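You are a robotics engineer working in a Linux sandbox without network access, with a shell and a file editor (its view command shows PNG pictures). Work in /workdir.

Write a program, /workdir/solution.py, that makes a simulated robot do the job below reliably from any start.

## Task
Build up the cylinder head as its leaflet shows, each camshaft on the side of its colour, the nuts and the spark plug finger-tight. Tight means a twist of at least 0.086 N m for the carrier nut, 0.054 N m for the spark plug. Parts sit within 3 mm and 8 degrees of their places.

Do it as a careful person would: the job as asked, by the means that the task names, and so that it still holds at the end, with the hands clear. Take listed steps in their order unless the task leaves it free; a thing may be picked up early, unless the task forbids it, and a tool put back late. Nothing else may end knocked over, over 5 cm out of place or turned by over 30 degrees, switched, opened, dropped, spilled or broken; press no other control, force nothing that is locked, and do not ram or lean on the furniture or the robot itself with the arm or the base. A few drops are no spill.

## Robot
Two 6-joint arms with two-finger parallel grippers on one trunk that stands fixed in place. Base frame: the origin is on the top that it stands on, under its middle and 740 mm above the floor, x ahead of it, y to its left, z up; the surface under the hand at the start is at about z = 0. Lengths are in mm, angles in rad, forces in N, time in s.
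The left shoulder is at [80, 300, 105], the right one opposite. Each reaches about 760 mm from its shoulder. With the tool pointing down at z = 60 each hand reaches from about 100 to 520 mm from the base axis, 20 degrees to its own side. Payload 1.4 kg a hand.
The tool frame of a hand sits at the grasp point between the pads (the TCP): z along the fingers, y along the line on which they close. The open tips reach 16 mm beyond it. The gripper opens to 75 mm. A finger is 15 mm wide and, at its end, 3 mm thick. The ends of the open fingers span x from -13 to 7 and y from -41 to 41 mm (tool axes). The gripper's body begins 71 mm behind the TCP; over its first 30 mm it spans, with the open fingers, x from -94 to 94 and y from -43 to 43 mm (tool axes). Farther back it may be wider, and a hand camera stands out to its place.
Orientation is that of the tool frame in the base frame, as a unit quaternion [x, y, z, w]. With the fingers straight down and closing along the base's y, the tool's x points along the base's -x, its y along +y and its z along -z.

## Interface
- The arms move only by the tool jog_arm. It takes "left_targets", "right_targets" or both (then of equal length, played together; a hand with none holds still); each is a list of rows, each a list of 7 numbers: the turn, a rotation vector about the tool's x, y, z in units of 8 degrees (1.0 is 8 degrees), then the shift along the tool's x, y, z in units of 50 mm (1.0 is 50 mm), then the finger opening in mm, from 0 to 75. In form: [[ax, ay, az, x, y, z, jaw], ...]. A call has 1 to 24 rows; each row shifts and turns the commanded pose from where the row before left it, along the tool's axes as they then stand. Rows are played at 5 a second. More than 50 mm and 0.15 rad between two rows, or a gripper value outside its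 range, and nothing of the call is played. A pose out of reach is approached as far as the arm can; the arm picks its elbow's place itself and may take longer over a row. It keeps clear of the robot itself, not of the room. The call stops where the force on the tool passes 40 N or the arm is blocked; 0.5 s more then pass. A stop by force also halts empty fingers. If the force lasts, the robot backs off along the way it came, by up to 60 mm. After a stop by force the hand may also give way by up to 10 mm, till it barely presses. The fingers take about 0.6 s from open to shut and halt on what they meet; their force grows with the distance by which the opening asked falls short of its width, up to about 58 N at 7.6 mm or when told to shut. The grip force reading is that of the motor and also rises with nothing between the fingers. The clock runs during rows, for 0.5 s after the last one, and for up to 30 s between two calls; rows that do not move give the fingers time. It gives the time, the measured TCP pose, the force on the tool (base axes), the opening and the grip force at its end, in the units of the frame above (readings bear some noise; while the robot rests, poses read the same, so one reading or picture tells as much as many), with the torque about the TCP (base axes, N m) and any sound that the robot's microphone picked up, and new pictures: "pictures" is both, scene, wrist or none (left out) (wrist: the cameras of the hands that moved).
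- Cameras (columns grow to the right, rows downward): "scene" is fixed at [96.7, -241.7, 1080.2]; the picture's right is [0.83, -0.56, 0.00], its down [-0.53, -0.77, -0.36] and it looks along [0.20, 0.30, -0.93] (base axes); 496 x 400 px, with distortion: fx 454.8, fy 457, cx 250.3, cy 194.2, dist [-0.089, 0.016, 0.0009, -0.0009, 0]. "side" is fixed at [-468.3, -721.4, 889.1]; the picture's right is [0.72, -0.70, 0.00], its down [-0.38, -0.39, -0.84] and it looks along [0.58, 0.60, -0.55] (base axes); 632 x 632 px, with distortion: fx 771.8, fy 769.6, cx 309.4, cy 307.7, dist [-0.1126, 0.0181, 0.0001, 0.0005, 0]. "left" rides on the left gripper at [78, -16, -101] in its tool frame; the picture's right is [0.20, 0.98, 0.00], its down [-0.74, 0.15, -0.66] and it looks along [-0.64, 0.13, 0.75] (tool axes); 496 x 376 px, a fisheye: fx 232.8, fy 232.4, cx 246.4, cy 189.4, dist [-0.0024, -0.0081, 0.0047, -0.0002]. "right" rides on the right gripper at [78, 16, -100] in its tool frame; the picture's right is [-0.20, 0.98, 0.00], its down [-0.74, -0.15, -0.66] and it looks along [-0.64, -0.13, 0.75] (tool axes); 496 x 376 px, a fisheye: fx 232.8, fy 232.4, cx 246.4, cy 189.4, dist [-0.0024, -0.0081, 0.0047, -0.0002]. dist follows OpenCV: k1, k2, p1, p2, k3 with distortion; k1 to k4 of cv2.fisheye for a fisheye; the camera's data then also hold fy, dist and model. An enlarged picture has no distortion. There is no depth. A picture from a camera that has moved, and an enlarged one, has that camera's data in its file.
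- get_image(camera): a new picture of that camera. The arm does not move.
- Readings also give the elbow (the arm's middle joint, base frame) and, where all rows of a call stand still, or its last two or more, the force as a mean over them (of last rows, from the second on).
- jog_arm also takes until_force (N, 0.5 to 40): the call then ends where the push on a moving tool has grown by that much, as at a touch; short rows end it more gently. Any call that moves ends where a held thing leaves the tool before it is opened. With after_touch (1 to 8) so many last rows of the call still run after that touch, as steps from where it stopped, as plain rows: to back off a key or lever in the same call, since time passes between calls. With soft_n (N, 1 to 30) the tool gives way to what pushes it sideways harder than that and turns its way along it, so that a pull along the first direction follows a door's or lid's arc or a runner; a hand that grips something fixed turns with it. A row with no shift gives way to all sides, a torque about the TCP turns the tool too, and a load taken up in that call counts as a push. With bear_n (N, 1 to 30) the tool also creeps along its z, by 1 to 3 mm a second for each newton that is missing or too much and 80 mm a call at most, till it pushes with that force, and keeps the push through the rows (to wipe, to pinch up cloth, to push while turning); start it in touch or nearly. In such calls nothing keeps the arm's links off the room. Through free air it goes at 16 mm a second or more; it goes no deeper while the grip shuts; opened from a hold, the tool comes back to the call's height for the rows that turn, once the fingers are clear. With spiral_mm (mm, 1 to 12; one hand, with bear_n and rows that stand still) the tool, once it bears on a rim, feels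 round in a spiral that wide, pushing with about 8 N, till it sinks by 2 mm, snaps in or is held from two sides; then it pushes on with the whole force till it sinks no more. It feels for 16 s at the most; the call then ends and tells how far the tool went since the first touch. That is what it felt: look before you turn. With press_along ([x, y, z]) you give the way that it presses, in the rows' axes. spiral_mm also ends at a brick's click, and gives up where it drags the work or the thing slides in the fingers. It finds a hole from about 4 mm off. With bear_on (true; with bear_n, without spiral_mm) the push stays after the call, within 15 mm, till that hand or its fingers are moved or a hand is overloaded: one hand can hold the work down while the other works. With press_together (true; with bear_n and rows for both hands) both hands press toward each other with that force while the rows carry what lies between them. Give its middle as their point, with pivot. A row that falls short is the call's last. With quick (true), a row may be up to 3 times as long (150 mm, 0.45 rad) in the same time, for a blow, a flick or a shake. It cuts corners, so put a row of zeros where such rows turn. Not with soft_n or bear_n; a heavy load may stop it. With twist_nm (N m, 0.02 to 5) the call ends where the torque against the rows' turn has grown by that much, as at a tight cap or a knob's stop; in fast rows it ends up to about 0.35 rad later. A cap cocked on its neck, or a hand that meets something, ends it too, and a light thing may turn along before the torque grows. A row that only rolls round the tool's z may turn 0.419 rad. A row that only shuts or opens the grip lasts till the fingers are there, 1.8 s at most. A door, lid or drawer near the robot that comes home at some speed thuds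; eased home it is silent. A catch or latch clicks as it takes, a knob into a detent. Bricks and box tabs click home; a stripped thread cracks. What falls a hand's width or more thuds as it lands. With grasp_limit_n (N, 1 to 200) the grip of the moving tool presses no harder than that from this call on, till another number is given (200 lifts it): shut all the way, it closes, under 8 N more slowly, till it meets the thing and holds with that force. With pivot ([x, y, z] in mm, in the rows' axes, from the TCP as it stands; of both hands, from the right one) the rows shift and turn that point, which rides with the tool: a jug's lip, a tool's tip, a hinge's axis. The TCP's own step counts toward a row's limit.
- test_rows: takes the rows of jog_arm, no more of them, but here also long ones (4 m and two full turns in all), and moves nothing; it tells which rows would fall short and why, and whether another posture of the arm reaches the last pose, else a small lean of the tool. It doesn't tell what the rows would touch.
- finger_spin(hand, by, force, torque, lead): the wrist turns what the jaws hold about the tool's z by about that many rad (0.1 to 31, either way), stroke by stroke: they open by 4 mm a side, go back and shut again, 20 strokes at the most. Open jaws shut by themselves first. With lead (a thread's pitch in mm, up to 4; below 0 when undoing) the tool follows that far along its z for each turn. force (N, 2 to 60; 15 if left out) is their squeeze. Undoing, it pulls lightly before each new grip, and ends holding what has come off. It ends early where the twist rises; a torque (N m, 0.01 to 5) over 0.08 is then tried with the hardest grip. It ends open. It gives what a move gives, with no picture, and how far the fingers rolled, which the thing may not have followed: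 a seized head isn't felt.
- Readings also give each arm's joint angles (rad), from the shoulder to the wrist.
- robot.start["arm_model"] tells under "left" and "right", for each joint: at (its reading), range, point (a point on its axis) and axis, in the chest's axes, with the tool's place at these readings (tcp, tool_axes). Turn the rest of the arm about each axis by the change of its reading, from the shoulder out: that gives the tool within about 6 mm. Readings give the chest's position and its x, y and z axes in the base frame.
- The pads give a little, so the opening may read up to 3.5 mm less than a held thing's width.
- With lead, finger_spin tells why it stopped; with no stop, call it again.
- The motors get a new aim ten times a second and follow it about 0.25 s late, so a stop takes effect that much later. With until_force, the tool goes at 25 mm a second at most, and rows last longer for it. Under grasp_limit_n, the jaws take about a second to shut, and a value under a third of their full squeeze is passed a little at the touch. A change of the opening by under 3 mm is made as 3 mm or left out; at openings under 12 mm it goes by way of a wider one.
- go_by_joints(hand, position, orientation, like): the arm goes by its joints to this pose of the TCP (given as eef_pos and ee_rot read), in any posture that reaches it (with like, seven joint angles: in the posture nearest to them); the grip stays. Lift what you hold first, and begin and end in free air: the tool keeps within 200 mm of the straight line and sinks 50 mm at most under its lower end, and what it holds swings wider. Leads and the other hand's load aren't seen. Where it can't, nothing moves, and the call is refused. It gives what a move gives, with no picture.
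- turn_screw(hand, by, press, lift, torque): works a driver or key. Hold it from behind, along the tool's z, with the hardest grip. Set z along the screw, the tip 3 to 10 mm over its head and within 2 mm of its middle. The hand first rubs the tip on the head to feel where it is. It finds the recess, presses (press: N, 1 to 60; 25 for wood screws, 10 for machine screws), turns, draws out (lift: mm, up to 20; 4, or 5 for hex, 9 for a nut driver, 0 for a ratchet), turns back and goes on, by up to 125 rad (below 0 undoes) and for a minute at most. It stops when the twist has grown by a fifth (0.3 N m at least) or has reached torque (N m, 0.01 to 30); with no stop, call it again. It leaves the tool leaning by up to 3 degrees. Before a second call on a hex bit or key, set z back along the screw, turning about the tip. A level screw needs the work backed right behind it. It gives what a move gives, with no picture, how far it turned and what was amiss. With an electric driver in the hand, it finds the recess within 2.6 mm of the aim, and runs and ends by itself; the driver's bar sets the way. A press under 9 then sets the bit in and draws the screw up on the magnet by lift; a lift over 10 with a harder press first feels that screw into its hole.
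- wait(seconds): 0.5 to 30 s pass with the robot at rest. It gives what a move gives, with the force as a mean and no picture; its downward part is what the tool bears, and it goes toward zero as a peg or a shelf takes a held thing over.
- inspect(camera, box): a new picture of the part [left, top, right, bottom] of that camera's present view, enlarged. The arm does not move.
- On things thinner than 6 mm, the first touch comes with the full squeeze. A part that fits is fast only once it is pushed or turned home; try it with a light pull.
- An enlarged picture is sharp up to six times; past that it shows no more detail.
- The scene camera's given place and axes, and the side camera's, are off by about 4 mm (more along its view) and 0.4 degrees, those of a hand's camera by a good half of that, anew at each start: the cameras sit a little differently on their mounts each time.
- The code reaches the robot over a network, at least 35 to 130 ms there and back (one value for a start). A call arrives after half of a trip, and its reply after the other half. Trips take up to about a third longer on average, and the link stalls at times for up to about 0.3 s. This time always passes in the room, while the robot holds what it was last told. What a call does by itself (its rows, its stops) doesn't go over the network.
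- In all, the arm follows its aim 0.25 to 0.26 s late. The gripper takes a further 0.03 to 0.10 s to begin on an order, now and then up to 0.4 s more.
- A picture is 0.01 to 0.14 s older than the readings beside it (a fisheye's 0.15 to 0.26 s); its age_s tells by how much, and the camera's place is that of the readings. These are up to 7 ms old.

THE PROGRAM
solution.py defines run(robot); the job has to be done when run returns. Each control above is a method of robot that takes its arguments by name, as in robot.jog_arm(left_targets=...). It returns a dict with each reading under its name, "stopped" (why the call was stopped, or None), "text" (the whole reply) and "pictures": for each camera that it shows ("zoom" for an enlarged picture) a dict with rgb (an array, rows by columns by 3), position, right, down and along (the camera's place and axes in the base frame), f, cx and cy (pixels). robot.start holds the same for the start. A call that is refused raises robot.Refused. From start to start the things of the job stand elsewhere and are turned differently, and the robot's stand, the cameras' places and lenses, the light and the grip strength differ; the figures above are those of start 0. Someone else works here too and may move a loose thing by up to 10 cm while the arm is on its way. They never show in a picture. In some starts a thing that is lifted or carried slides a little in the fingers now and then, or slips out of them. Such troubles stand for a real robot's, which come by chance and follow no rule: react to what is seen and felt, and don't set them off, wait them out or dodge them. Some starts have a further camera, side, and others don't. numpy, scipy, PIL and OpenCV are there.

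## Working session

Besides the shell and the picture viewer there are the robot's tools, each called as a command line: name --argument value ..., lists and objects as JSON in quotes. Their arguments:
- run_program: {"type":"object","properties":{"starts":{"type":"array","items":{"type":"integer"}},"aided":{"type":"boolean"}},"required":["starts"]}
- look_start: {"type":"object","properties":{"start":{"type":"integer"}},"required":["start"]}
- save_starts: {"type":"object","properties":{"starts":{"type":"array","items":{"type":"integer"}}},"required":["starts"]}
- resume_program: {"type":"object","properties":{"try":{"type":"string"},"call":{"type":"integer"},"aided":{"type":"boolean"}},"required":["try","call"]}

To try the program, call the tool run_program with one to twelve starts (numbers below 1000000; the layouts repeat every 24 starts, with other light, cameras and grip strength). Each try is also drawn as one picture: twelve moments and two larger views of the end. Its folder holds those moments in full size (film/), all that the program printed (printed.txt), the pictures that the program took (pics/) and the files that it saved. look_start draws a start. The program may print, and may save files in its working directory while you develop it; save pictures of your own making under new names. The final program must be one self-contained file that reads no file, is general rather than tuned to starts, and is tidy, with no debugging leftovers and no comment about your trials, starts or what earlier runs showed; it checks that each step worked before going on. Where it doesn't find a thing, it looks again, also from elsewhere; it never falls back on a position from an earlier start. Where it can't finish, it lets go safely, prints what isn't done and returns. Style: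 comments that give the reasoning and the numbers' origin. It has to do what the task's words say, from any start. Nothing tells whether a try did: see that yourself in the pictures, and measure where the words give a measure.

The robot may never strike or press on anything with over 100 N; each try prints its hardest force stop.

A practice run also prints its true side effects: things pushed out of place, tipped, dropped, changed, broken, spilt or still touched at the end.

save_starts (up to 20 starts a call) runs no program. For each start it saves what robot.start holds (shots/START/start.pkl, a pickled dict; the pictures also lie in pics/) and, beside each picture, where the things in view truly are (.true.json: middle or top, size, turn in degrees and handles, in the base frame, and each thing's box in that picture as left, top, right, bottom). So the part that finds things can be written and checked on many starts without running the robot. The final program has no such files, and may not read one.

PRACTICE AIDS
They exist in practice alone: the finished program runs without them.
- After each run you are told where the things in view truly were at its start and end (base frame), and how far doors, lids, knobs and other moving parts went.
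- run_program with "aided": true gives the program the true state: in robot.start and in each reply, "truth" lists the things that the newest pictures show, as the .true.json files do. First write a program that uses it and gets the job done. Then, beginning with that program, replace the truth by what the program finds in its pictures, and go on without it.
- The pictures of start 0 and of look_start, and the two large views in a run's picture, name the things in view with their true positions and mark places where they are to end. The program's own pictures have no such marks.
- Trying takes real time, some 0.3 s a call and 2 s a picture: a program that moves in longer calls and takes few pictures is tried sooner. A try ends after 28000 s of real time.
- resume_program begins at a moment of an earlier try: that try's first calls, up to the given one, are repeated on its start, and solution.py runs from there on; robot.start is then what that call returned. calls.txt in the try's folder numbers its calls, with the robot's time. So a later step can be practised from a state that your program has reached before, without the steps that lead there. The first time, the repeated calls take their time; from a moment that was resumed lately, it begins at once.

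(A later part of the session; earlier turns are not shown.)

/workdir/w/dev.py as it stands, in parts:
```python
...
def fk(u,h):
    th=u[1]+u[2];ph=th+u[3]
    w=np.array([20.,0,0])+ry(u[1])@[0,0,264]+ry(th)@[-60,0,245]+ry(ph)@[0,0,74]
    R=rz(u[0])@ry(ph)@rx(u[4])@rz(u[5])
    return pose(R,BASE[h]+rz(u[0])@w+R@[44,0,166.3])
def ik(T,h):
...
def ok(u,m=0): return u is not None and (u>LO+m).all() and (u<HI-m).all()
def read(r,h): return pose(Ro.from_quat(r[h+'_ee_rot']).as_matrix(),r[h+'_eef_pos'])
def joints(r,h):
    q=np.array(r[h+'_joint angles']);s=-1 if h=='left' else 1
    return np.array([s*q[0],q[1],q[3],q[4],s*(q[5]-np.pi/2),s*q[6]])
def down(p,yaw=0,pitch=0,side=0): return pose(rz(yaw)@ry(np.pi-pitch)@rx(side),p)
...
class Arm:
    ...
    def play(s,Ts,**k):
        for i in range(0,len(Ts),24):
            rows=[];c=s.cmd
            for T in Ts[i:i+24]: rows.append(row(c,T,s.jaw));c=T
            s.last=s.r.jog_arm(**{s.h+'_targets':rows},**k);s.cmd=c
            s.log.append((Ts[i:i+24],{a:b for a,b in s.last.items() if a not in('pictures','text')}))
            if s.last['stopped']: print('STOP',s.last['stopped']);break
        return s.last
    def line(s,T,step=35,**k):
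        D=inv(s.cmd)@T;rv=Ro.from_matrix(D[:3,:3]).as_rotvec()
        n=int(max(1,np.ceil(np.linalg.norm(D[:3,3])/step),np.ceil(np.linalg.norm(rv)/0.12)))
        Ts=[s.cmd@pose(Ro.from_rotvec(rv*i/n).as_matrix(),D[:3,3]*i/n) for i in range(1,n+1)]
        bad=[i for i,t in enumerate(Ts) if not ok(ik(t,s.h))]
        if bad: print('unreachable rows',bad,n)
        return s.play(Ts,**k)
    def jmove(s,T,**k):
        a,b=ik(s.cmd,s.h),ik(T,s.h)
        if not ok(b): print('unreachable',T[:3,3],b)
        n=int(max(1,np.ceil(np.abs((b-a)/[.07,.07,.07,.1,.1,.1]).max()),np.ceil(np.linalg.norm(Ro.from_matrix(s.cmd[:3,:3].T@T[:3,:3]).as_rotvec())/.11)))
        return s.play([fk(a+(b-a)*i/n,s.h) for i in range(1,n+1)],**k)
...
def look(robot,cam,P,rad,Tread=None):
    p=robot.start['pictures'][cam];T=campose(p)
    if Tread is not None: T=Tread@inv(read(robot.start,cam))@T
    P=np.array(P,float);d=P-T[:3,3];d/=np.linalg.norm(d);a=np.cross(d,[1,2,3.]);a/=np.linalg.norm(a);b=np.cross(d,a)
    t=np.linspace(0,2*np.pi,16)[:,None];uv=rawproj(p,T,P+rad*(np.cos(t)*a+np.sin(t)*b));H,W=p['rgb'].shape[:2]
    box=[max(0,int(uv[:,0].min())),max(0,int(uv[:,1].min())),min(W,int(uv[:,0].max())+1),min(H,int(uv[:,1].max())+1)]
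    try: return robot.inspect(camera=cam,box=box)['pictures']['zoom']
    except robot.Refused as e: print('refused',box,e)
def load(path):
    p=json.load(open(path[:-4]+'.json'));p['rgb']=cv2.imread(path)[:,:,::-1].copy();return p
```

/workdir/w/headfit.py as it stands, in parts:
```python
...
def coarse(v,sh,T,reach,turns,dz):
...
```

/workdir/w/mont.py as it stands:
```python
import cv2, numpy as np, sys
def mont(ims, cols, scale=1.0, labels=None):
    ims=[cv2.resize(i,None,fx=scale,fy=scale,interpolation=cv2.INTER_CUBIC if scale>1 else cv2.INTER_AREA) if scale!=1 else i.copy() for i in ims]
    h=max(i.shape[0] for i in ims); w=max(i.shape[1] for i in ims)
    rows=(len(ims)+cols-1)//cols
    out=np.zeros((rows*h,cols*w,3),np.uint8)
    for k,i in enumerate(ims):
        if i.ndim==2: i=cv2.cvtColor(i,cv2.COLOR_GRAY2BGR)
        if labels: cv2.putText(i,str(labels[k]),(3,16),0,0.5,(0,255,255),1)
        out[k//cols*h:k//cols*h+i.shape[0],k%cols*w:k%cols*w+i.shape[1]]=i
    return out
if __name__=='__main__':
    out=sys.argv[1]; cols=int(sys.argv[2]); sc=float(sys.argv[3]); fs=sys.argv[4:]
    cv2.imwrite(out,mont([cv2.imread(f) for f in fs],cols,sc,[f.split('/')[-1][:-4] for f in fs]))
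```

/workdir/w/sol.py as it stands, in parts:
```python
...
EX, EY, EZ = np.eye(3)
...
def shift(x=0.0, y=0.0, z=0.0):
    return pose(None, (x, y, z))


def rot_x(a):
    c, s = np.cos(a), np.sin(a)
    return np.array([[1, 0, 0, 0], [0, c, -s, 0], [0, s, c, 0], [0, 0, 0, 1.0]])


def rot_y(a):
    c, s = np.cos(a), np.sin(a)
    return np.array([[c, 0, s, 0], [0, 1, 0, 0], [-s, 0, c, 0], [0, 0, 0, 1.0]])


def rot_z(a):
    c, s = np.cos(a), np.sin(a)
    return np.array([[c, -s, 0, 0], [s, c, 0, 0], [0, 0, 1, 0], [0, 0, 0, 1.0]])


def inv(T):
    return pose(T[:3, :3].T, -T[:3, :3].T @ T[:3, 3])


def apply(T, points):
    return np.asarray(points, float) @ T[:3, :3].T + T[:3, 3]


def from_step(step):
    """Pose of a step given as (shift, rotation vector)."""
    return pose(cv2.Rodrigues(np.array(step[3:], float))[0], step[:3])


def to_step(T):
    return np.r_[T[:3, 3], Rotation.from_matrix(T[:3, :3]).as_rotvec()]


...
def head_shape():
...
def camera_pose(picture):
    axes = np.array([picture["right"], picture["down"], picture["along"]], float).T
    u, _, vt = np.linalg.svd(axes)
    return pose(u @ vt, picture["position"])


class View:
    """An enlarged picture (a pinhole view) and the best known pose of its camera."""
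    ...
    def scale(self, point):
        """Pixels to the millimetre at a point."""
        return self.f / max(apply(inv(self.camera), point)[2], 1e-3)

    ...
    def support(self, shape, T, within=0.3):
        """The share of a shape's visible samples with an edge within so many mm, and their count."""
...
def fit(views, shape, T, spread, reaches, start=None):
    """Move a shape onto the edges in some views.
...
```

View /workdir/w/m.png

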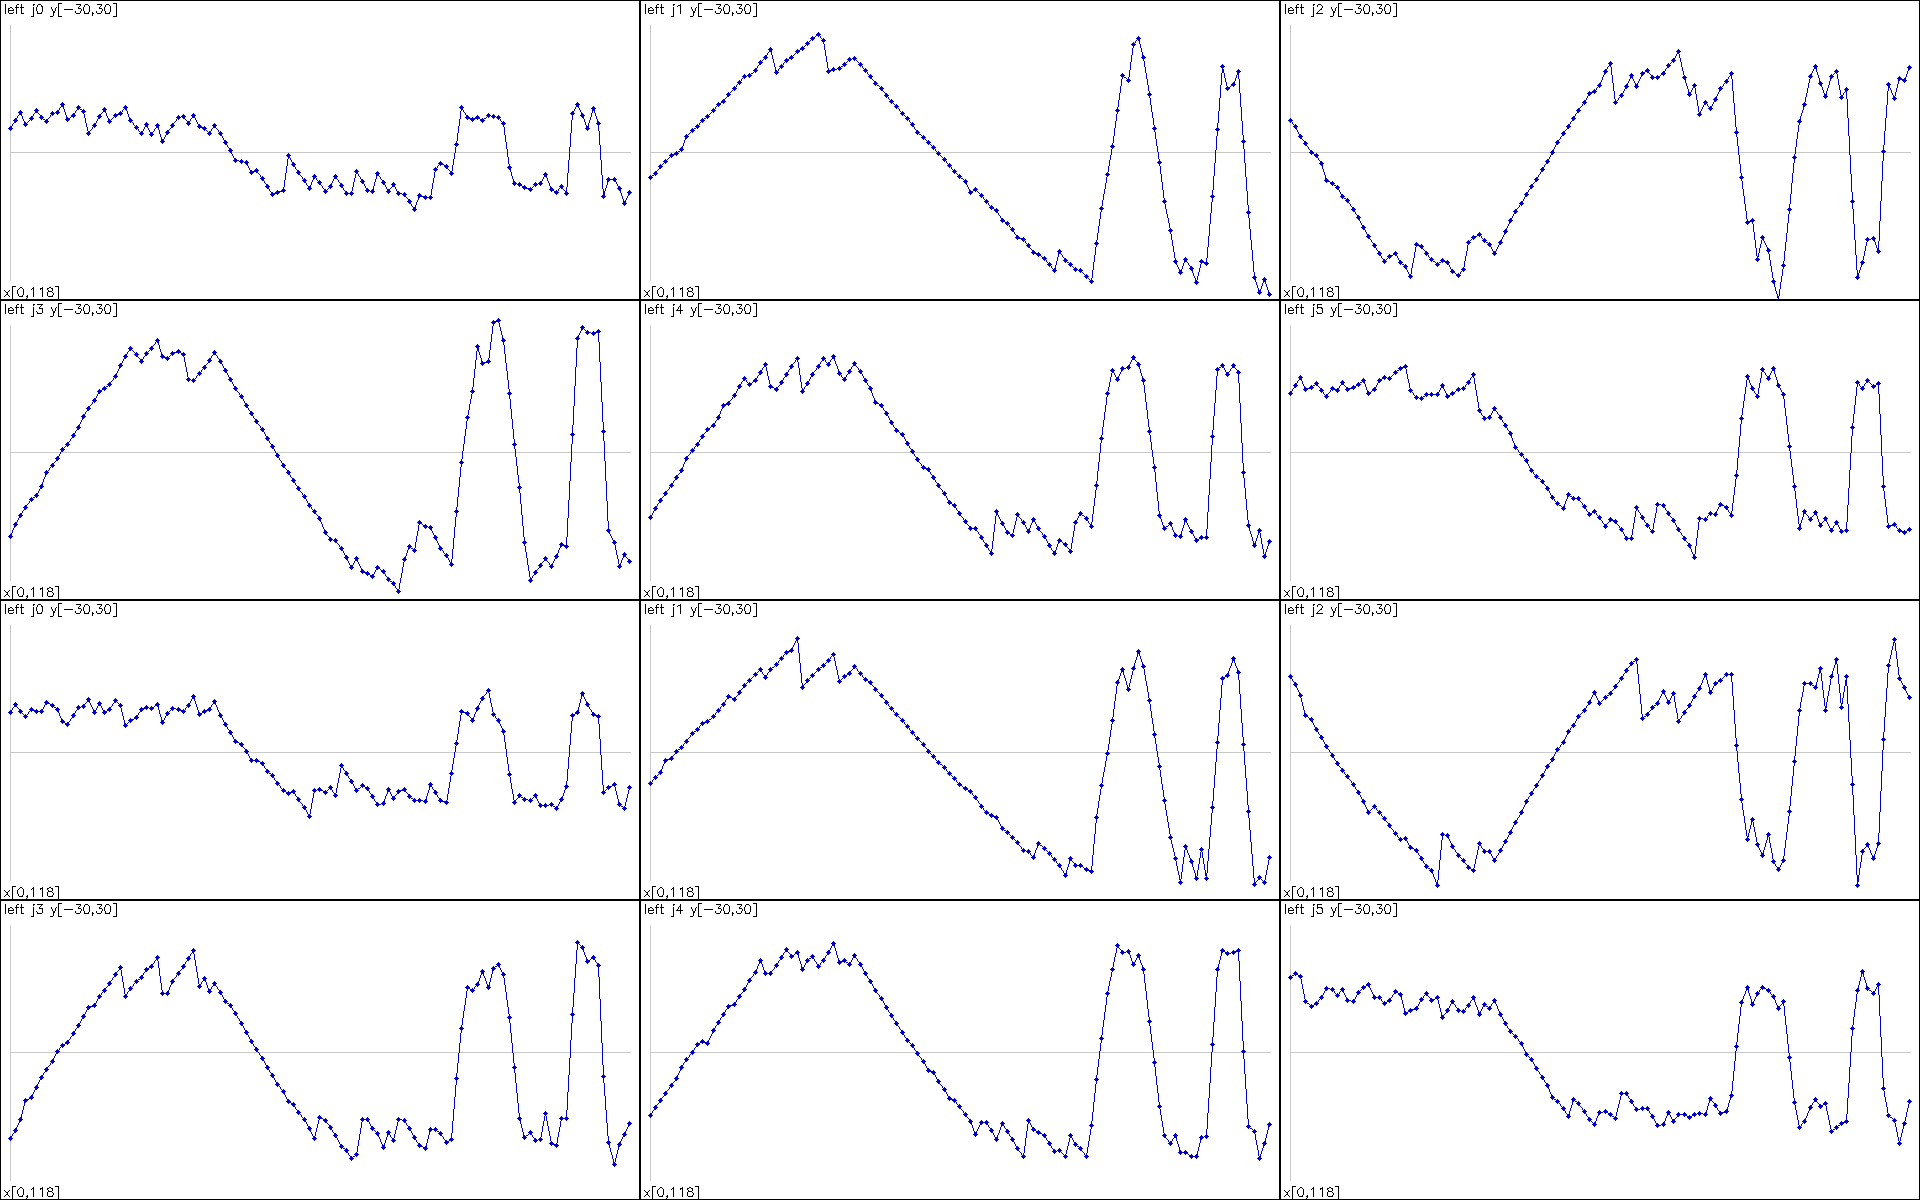

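```bash
cd /workdir/w; cat > cal1.py <<'E'
from sol import *
import dev,pickle,glob,viz,sys
from headfit import coarse
from mont import mont
sh=head_shape();Hs=pickle.load(open('heads.pkl','rb'))
for f in sorted(glob.glob('../runs/007*/cal.pkl')):
    s=int(f.split('start')[1].split('/')[0]);H=shift(*Hs[s][:2,3]);out=[];T=None
    for i,(uc,r,p) in enumerate(pickle.load(open(f,'rb'))):
        if p is None: continue
        v=View(p,camera_pose(p))
        if i%3==0 or sc<.6: sc,T=coarse(v,sh,H,int(22*v.scale(H[:3,3]+[0,0,70])),np.radians([-4,-2,0,2,4]),(-6,0,6))
        T,I=fit([v],sh,T,[10,10,10,.1,.1,.1],[3,2,1.5,1,.6,.6,.4]);sc=v.support(sh,T)[0]
        print(i,round(sc,2),to_step(inv(H)@T)*[1,1,1,57,57,57],(uc-dev.joints(r,'left'))*1000) if i<12 else 0
        out.append(dict(uc=uc,r={k:x for k,x in r.items() if k!='pictures'},cam=v.camera,head_in_cam=inv(v.camera)@T,I=I,sc=sc))
    print([round(o['sc'],2) for o in out])
    pickle.dump(out,open(f'cal{s}.pkl','wb'))
E
time python3 cal1.py
```

```text
0 0.86 [ 2.11 -3.11 -1.6  -0.11  0.76 -3.3 ] [ -1.25  21.62 -26.83 -22.98 -17.72 -15.4 ]
1 0.82 [ 1.66 -1.71 -2.01 -0.1   1.03 -3.25] [ 8.75 23.12  4.67  8.52 11.78 15.1 ]
2 0.86 [ 2.55 -2.53 -0.19 -0.22  0.7  -3.29] [  1.75 -28.88  -7.33 -35.48 -14.22  -4.9 ]
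3 0.88 [-4.45 -8.45 -1.33 -0.57  0.36 -3.13] [  4.75 -21.16  20.86 -26.14  16.53 -12.13]
4 0.88 [-3.54 -8.25 -1.22 -0.18  0.02 -3.32] [ -8.25 -15.66  -6.64 -31.64 -10.97 -17.63]
5 0.85 [-5.   -8.69 -1.76 -0.57  0.37 -3.28] [-2.25 23.34 10.36 17.36 15.03  7.37]
6 0.9 [-3.96 -0.96 -2.05 -0.29  0.52 -3.18] [  2.11  16.85 -17.65  17.35 -21.34  13.99]
7 0.89 [-4.78 -2.78 -1.39 -0.68  0.65 -3.09] [  8.11  15.35  11.85 -12.15   6.16 -11.51]
8 0.9 [-6.03 -2.52 -1.44 -0.35  0.56 -3.52] [  0.11 -21.65 -20.15  20.85 -16.84  23.49]
9 0.87 [-2.24  1.2  -0.28 -0.95  0.44 -3.35] [ -0.52  16.79 -21.23  22.29  17.87  14.42]
10 0.87 [-1.78  0.11 -0.34 -1.15  0.38 -3.15] [  1.48  17.29  10.27  -9.21  17.37 -14.08]
11 0.87 [-2.22  0.73 -0.02 -0.85  0.22 -3.55] [ -4.52 -36.71 -10.73  16.79 -15.63  13.92]
[0.86, 0.82, 0.86, 0.88, 0.88, 0.85, 0.9, 0.89, 0.9, 0.87, 0.87, 0.87, 0.7, 0.74, 0.73, 0.88, 0.9, 0.85, 0.84, 0.87, 0.29, 0.84, 0.83, 0.85, 0.79, 0.82, 0.22, 0.78, 0.79, 0.21, 0.85, 0.85, 0.84, 0.86, 0.28, 0.87, 0.88, 0.9, 0.89, 0.82, 0.77, 0.78]
0 0.89 [ 6.47 -4.03  1.49  0.34 -0.06 -3.67] [ -2.25  26.62 -38.83 -10.98 -14.72  -9.4 ]
1 0.85 [ 6.15 -3.01  0.89  0.16  0.28 -3.56] [ 9.75 21.12 -9.33 20.52 11.78 16.1 ]
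2 0.91 [ 7.85 -3.64  2.94  0.33 -0.22 -3.55] [ -5.25 -25.88 -21.33 -14.48 -19.22  -7.9 ]
3 0.87 [ 0.92 -7.77  1.11 -0.06 -0.45 -3.44] [  9.75 -12.16   8.86 -14.14  21.53 -14.13]
4 0.9 [ 1.91 -7.43  1.21  0.26 -0.7  -3.6 ] [ -3.25 -10.66 -22.64 -19.64  -5.97 -14.63]
5 0.83 [-0.02 -8.44  0.93 -0.2  -0.39 -3.59] [ 1.75 14.34  0.36 24.36 15.03  8.37]
6 0.9 [ 0.89  0.11 -0.55  0.42 -0.14 -3.43] [ 11.11  20.85 -33.65  26.35 -18.34  17.99]
7 0.9 [-0.44 -1.83 -0.18  0.05  0.04 -3.4 ] [ 11.11  21.35  -4.15  -5.15  10.16 -11.51]
8 0.89 [-1.04 -1.73  0.01  0.38 -0.11 -3.8 ] [ -6.89 -14.65 -30.15  24.85 -19.84  11.49]
9 0.89 [ 2.23  2.44  0.59 -0.17 -0.24 -3.62] [  8.48  20.79 -26.23  15.29  18.87  14.42]
10 0.88 [ 2.38  1.77  0.42 -0.36 -0.27 -3.43] [ 12.48  24.29   3.27 -11.21  21.37 -10.08]
11 0.88 [ 2.42  2.13  0.98  0.02 -0.5  -3.85] [ -2.52 -15.71 -36.73  27.79 -19.63  20.92]
[0.89, 0.85, 0.91, 0.87, 0.9, 0.83, 0.9, 0.9, 0.89, 0.89, 0.88, 0.88, 0.75, 0.79, 0.78, 0.91, 0.9, 0.87, 0.89, 0.9, 0.32, 0.85, 0.86, 0.89, 0.86, 0.86, 0.37, 0.81, 0.83, 0.8, 0.87, 0.86, 0.87, 0.88, 0.3, 0.9, 0.89, 0.9, 0.89, 0.85, 0.79, 0.8]
real	0m37.898s
user	0m37.625s
sys	0m0.429s
```

```bash
cd /workdir/w; cat > cal2.py <<'E'
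from sol import *
import dev,pickle
from scipy.optimize import least_squares
Hs=pickle.load(open('heads.pkl','rb'))
def axes(u):
    # points, axes of the six joints and link centres
    A=rot_z(u[0]);P0=np.zeros(3);p1=apply(A,(20,0,0));B=A@rot_y(u[1]);p2=p1+B[:3,:3]@(0,0,264);C=B@rot_y(u[2]);p3=p2+C[:3,:3]@(-60,0,245)
    D=C@rot_y(u[3]);w=p3+D[:3,:3]@(0,0,74);E=D@rot_x(u[4]);F=E@rot_z(u[5])
    return [P0,p1,p2,p3,w,w],[EZ,A[:3,1],A[:3,1],A[:3,1],D[:3,0],E[:3,2]],[(1,(p1+p2)/2,1.3),(2,(p2+p3)/2,.95),(3,w,.45),(4,w+F[:3,:3]@(0,0,20),.4),(5,w+F[:3,:3]@(25,0,80),.7)]
def grav(u):
    P,A,M=axes(u);return np.array([sum(np.cross(c-P[j],(0,0,-9.81*m/1000))@A[j] for k,c,m in M if k>=j) for j in range(6)])
for s in (9,3):
    d=[o for o in pickle.load(open(f'cal{s}.pkl','rb')) if o['sc']>.7]
    mount=inv(dev.read(d[0]['r'],'left'))@d[0]['cam']
    mount=np.mean([inv(dev.read(o['r'],'left'))@o['cam'] for o in d],0);U,_,V=np.linalg.svd(mount[:3,:3]);mount[:3,:3]=U@V
    for o in d:
        o['u']=dev.ik(o['cam']@inv(mount),'left');o['g']=grav(o['u']);o['lag']=o['uc']-o['u']
    if s==9: print(np.array([o['g'] for o in d])[::5])
    for name,use in(('offsets',(1,0,0,0)),('+flex',(1,1,0,0)),('+backlash',(1,1,1,0)),('+gain',(1,1,1,1))):
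        def res(x,full=False):
            H=shift(*Hs[s][:2,3])@from_step([x[0],x[1],x[2],0,0,x[3]]);M=mount@from_step(x[4:10]);r=[]
            for o in d:
                u=o['u']+x[10:16]+x[16:22]*o['g']*use[1]-x[22:28]*np.clip(o['lag']/.012,-1,1)*use[2]+use[3]*x[28:34]*o['u']
                T=dev.fk(u,'left');Tt=H@inv(o['head_in_cam'])@inv(M)
                e=to_step(inv(T)@Tt);r.append(e*[1,1,1,200,200,200])
            if full: return np.array(r)
            return np.r_[np.ravel(r)/.5,x/np.r_[5,5,1,.005,[2]*3,[.004]*3,[.05]*6,[.02]*6,[.01]*6,[.02]*6]]
        x=least_squares(res,np.zeros(34),x_scale=np.r_[[1]*3,.01,[1]*3,[.01]*27]).x;r=res(x,True)
        print(s,name,'rms',r.std(0)*[1,1,1,.286,.286,.286]);print('   head',x[:3],x[3]*57,'mount',x[4:7],x[7:10]*57,'\n   off',x[10:16]*1000,'flex',x[16:22]*1000,'back',x[22:28]*1000,'gain',x[28:34]*1000)
E
time python3 cal2.py
```

```text
[[ 0.    7.24  5.4   0.49 -0.01  0.02]
 [ 0.    4.14  5.49  0.52 -0.19  0.06]
 [ 0.    8.44  5.07  0.29 -0.02  0.  ]
 [ 0.    8.97  5.23  0.4   0.25 -0.06]
 [ 0.    8.5   5.5   0.74 -0.07  0.07]
 [ 0.    6.63  5.41  0.5  -0.18  0.05]
 [ 0.    5.66  5.51  0.54 -0.28  0.06]
 [ 0.    6.86  5.45  0.68 -0.1   0.06]]
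9 offsets rms [0.86 0.54 0.53 0.11 0.15 0.19]
   head [ 5.3  -2.46  1.25] -0.0218876387096775 mount [-0.16  1.25  0.84] [-0.17  0.01 -0.03] 
   off [ -3.09   5.14  -5.1    6.79 -16.93 -63.23] flex [0. 0. 0. 0. 0. 0.] back [0. 0. 0. 0. 0. 0.] gain [0. 0. 0. 0. 0. 0.]
9 +flex rms [0.84 0.49 0.49 0.1  0.14 0.18]
   head [ 4.02 -2.5   1.16] -0.0041515301109291075 mount [-0.21  0.11  1.89] [-0.08  0.06  0.02] 
   off [ -5.12  -7.11 -27.86   8.88 -17.51 -65.73] flex [ 0.    0.96  4.29  4.37 10.91 11.08] back [0. 0. 0. 0. 0. 0.] gain [0. 0. 0. 0. 0. 0.]
9 +backlash rms [0.4  0.26 0.3  0.06 0.07 0.07]
   head [ 4.61 -3.44  0.9 ] 0.005646189373057706 mount [-0.06  0.54  1.58] [-0.11  0.06  0.02] 
   off [ -6.6   -2.14 -28.85   7.73 -18.05 -67.54] flex [0.   0.85 4.15 1.62 8.87 6.12] back [4.68 0.98 0.7  0.56 2.37 1.47] gain [0. 0. 0. 0. 0. 0.]
9 +gain rms [0.41 0.23 0.3  0.06 0.07 0.07]
   head [ 4.77 -3.44  0.62] 0.00406560810194999 mount [-0.06  0.75  1.44] [-0.13  0.06  0.01] 
   off [ -7.28  -7.04 -19.16   7.18 -17.99 -67.34] flex [-0.    1.87  3.09  1.1   6.35  2.58] back [4.62 0.97 0.7  0.56 2.34 1.51] gain [-1.56 -9.61 -1.49 -1.07 -2.33 -0.13]
3 offsets rms [0.83 0.54 0.66 0.12 0.13 0.18]
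   head [ 5.94 -1.41 -0.39] -0.04594440645576379 mount [-1.2   3.42 -0.48] [0.16 0.03 0.02] 
   off [ -5.49   6.46   0.85  -9.92 -33.3  -55.  ] flex [0. 0. 0. 0. 0. 0.] back [0. 0. 0. 0. 0. 0.] gain [0. 0. 0. 0. 0. 0.]
3 +flex rms [0.81 0.5  0.62 0.11 0.13 0.17]
   head [ 4.88 -1.43 -0.17] -0.03143025433898255 mount [-1.26  2.62  0.29] [0.21 0.06 0.05] 
   off [ -7.2   -3.74 -27.25  -6.37 -33.9  -57.11] flex [-0.    0.85  5.14  1.14  5.5  11.12] back [0. 0. 0. 0. 0. 0.] gain [0. 0. 0. 0. 0. 0.]
3 +backlash rms [0.43 0.34 0.46 0.08 0.09 0.08]
   head [ 3.9  -1.55 -0.01] -0.01602269957410963 mount [-1.18  2.71  0.27] [0.18 0.06 0.06] 
   off [ -9.42  -7.98 -20.98  -4.86 -34.58 -59.39] flex [-0.    1.08  4.52 -2.46  3.24 10.89] back [4.59 1.02 1.21 1.05 1.46 1.42] gain [0. 0. 0. 0. 0. 0.]
3 +gain rms [0.43 0.3  0.44 0.07 0.08 0.09]
   head [ 4.77 -1.84 -0.02] -0.020539829931055163 mount [-1.16  2.92  0.15] [0.17 0.06 0.06] 
   off [-11.65  -7.79 -14.18   7.26 -34.44 -58.67] flex [ 0.    1.78  2.67 -5.63  2.15 16.5 ] back [4.62 1.04 1.29 0.96 1.47 1.58] gain [-5.01 -7.54 -0.13 -8.82 -3.18  0.5 ]
real	0m11.327s
user	0m11.209s
sys	0m0.081s
```

```bash
cd /workdir; cat > solution.py <<'E'
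import sys; sys.path.insert(0,'/workdir/w')
from dev import *
def gbj(robot,A,T):
    r=robot.go_by_joints(hand=A.h,position=list(map(float,T[:3,3])),orientation=list(map(float,Ro.from_matrix(T[:3,:3]).as_quat())));A.cmd=T;return A.play([T])
def run(robot):
    L=Arm(robot,'left');R=Arm(robot,'right');out={}
    def shot(name,A,P,rad,yaw,pitch,back,up=0):
        T=down(P,yaw,pitch);T[:3,3]+=T[:3,:3]@[-back*.35,0,-back]+[0,0,up]
        if not ok(ik(T,A.h),.03): print(name,'no',ik(T,A.h));return
        hi=A.cmd.copy();hi[2,3]=max(hi[2,3],130)
        if ok(ik(hi,A.h),.01): A.line(hi)
        hi=T.copy();hi[2,3]=max(hi[2,3],130)
        if ok(ik(hi,A.h),.01): A.jmove(hi)
        A.jmove(T);A.play([T]);out.setdefault(name,[]).append((look(robot,A.h,P,rad,read(A.last,A.h)),read(A.last,A.h),A.last[A.h+'_finger_gap']))
    for y,p in((0,0),(-1.3,.0),(1.2,0),(0,.3)): shot('cam',L,[368,285,34],80,y,p,70)
    shot('camb',L,[452,285,34],80,0,.2,70)
    for y,p in((0,0),(-1.3,.0),(0,.3)): shot('camz',L,[368,325,34],40,y,p,70)
    shot('camz',L,[368,255,34],45,0,.2,70)
    for y,p in((.3,0),(-1.3,.2)): shot('tappet',L,[313,243,11],30,y,p,70)
    for y,p in((1.4,0),(-1.5,.3),(0,.3)): shot('carrier',L,[267,226,9],80,y,p,60)
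    for y,p in((-.7,0),(-.7,.4)): shot('dowel',L,[236,129,12],25,y,p,50)
    for y,p in((-1.2,0),(-1.,.4),(-2,0)): shot('nut',L,[157,78,6],25,y,p,45)
    for y,p in((.4,0),(.4,.4),(1.5,0)): 
        shot('plug',R,[426,-123,48],55,y,p,75)
    shot('plugz',R,[426,-123,35],28,.4,.3,85)
    gbj(robot,L,down([250,100,110],-.8,0));gbj(robot,R,down([330,-200,130],1.4,0.0))
    for A in(L,R):
        for j in(75,40,12,0):
            A.jaw=j;A.play([A.cmd]*4);T=read(A.last,A.h)
            out.setdefault('fingers'+A.h,[]).append((look(robot,A.h,T[:3,3]-T[:3,2]*15,62,T),T,A.last[A.h+'_finger_gap']))
            if j in(75,0):
                for c in('scene','side'): out.setdefault('hand'+A.h,[]).append((look(robot,c,T[:3,3]-T[:3,2]*55,110),T,A.last[A.h+'_finger_gap']))
    pickle.dump(out,open('parts.pkl','wb'))
E
```

```text
(no output)
```

run_program --starts '[9]'

```text
start 9: the program ran to its end; ended at 137 s after 135 calls; force stops 0; side effects: none; picture: runs/008_start9/film.png
truly, at the start (base frame, mm): blue inlet camshaft middle [452.0, 285.0, 34.0], turned -90.0 degrees; red exhaust camshaft middle [368.0, 285.0, 34.0], turned -90.0 degrees; bucket tappet middle [313.0, 243.0, 11.0], turned -104.0 degrees; bucket tappet middle [536.0, 183.0, 11.0], turned 98.0 degrees; bucket tappet middle [128.0, 242.0, 11.0], turned 97.0 degrees; bucket tappet middle [515.0, 336.0, 11.0], turned 86.0 degrees; dowel pin middle [236.0, 129.0, 12.0], turned -93.0 degrees; cam carrier middle [318.0, -116.0, 9.0], turned 133.0 degrees; dowel pin middle [515.0, 24.0, 12.0], turned 154.0 degrees; cam carrier middle [267.0, 226.0, 9.0], turned 176.0 degrees; carrier nut middle [269.0, -24.0, 6.0], turned 0.0 degrees; carrier nut middle [522.0, -8.0, 6.0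], turned 1.0 degrees; carrier nut middle [157.0, 78.0, 6.0], turned 109.0 degrees; carrier nut middle [547.0, -192.0, 6.0], turned 139.0 degrees; spark plug middle [426.0, -123.0, 48.0], turned -101.0 degrees; large golden gear middle [377.0, -285.0, 19.0], turned -90.0 degrees
truly, at the end (base frame, mm): blue inlet camshaft middle [452.0, 285.0, 34.0], turned -90.0 degrees; red exhaust camshaft middle [368.0, 285.0, 34.0], turned -90.0 degrees; bucket tappet middle [313.0, 243.0, 11.0], turned -104.0 degrees; bucket tappet middle [536.0, 183.0, 11.0], turned 98.0 degrees; bucket tappet middle [128.0, 242.0, 11.0], turned 97.0 degrees; bucket tappet middle [515.0, 336.0, 11.0], turned 86.0 degrees; dowel pin middle [236.0, 129.0, 12.0], turned -93.0 degrees; cam carrier middle [318.0, -116.0, 9.0], turned 133.0 degrees; dowel pin middle [515.0, 24.0, 12.0], turned 154.0 degrees; cam carrier middle [267.0, 226.0, 9.0], turned 176.0 degrees; carrier nut middle [269.0, -24.0, 6.0], turned 0.0 degrees; carrier nut middle [522.0, -8.0, 6.0], turned 1.0 degrees; carrier nut middle [157.0, 78.0, 6.0], turned 109.0 degrees; carrier nut middle [547.0, -192.0, 6.0], turned 139.0 degrees; spark plug middle [426.0, -123.0, 48.0], turned -101.0 degrees; large golden gear middle [377.0, -285.0, 19.0], turned -90.0 degrees
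plug no None
plug no [ 0.59  0.76  0.77  1.6  -0.   -0.91]
```

```bash
cd /workdir/w; python3 - <<'E'
import pickle,glob
from mont import *
d=pickle.load(open(glob.glob('../runs/008*/parts.pkl')[0],'rb'))
def m(keys,name,cols,s):
    L=[(f'{k}{i}',x[0]['rgb'][:,:,::-1]) for k in keys for i,x in enumerate(d.get(k,[])) if x[0] is not None]
    cv2.imwrite(name,mont([l[1] for l in L],cols,s,[l[0] for l in L]))
m(['cam','camb','camz','carrier'],'m.png',4,1);m(['tappet','dowel','nut','plug','plugz'],'m2.png',4,1);m(['fingersleft','handleft','handright'],'m3.png',4,.8)
E
```

```text
(no output)
```

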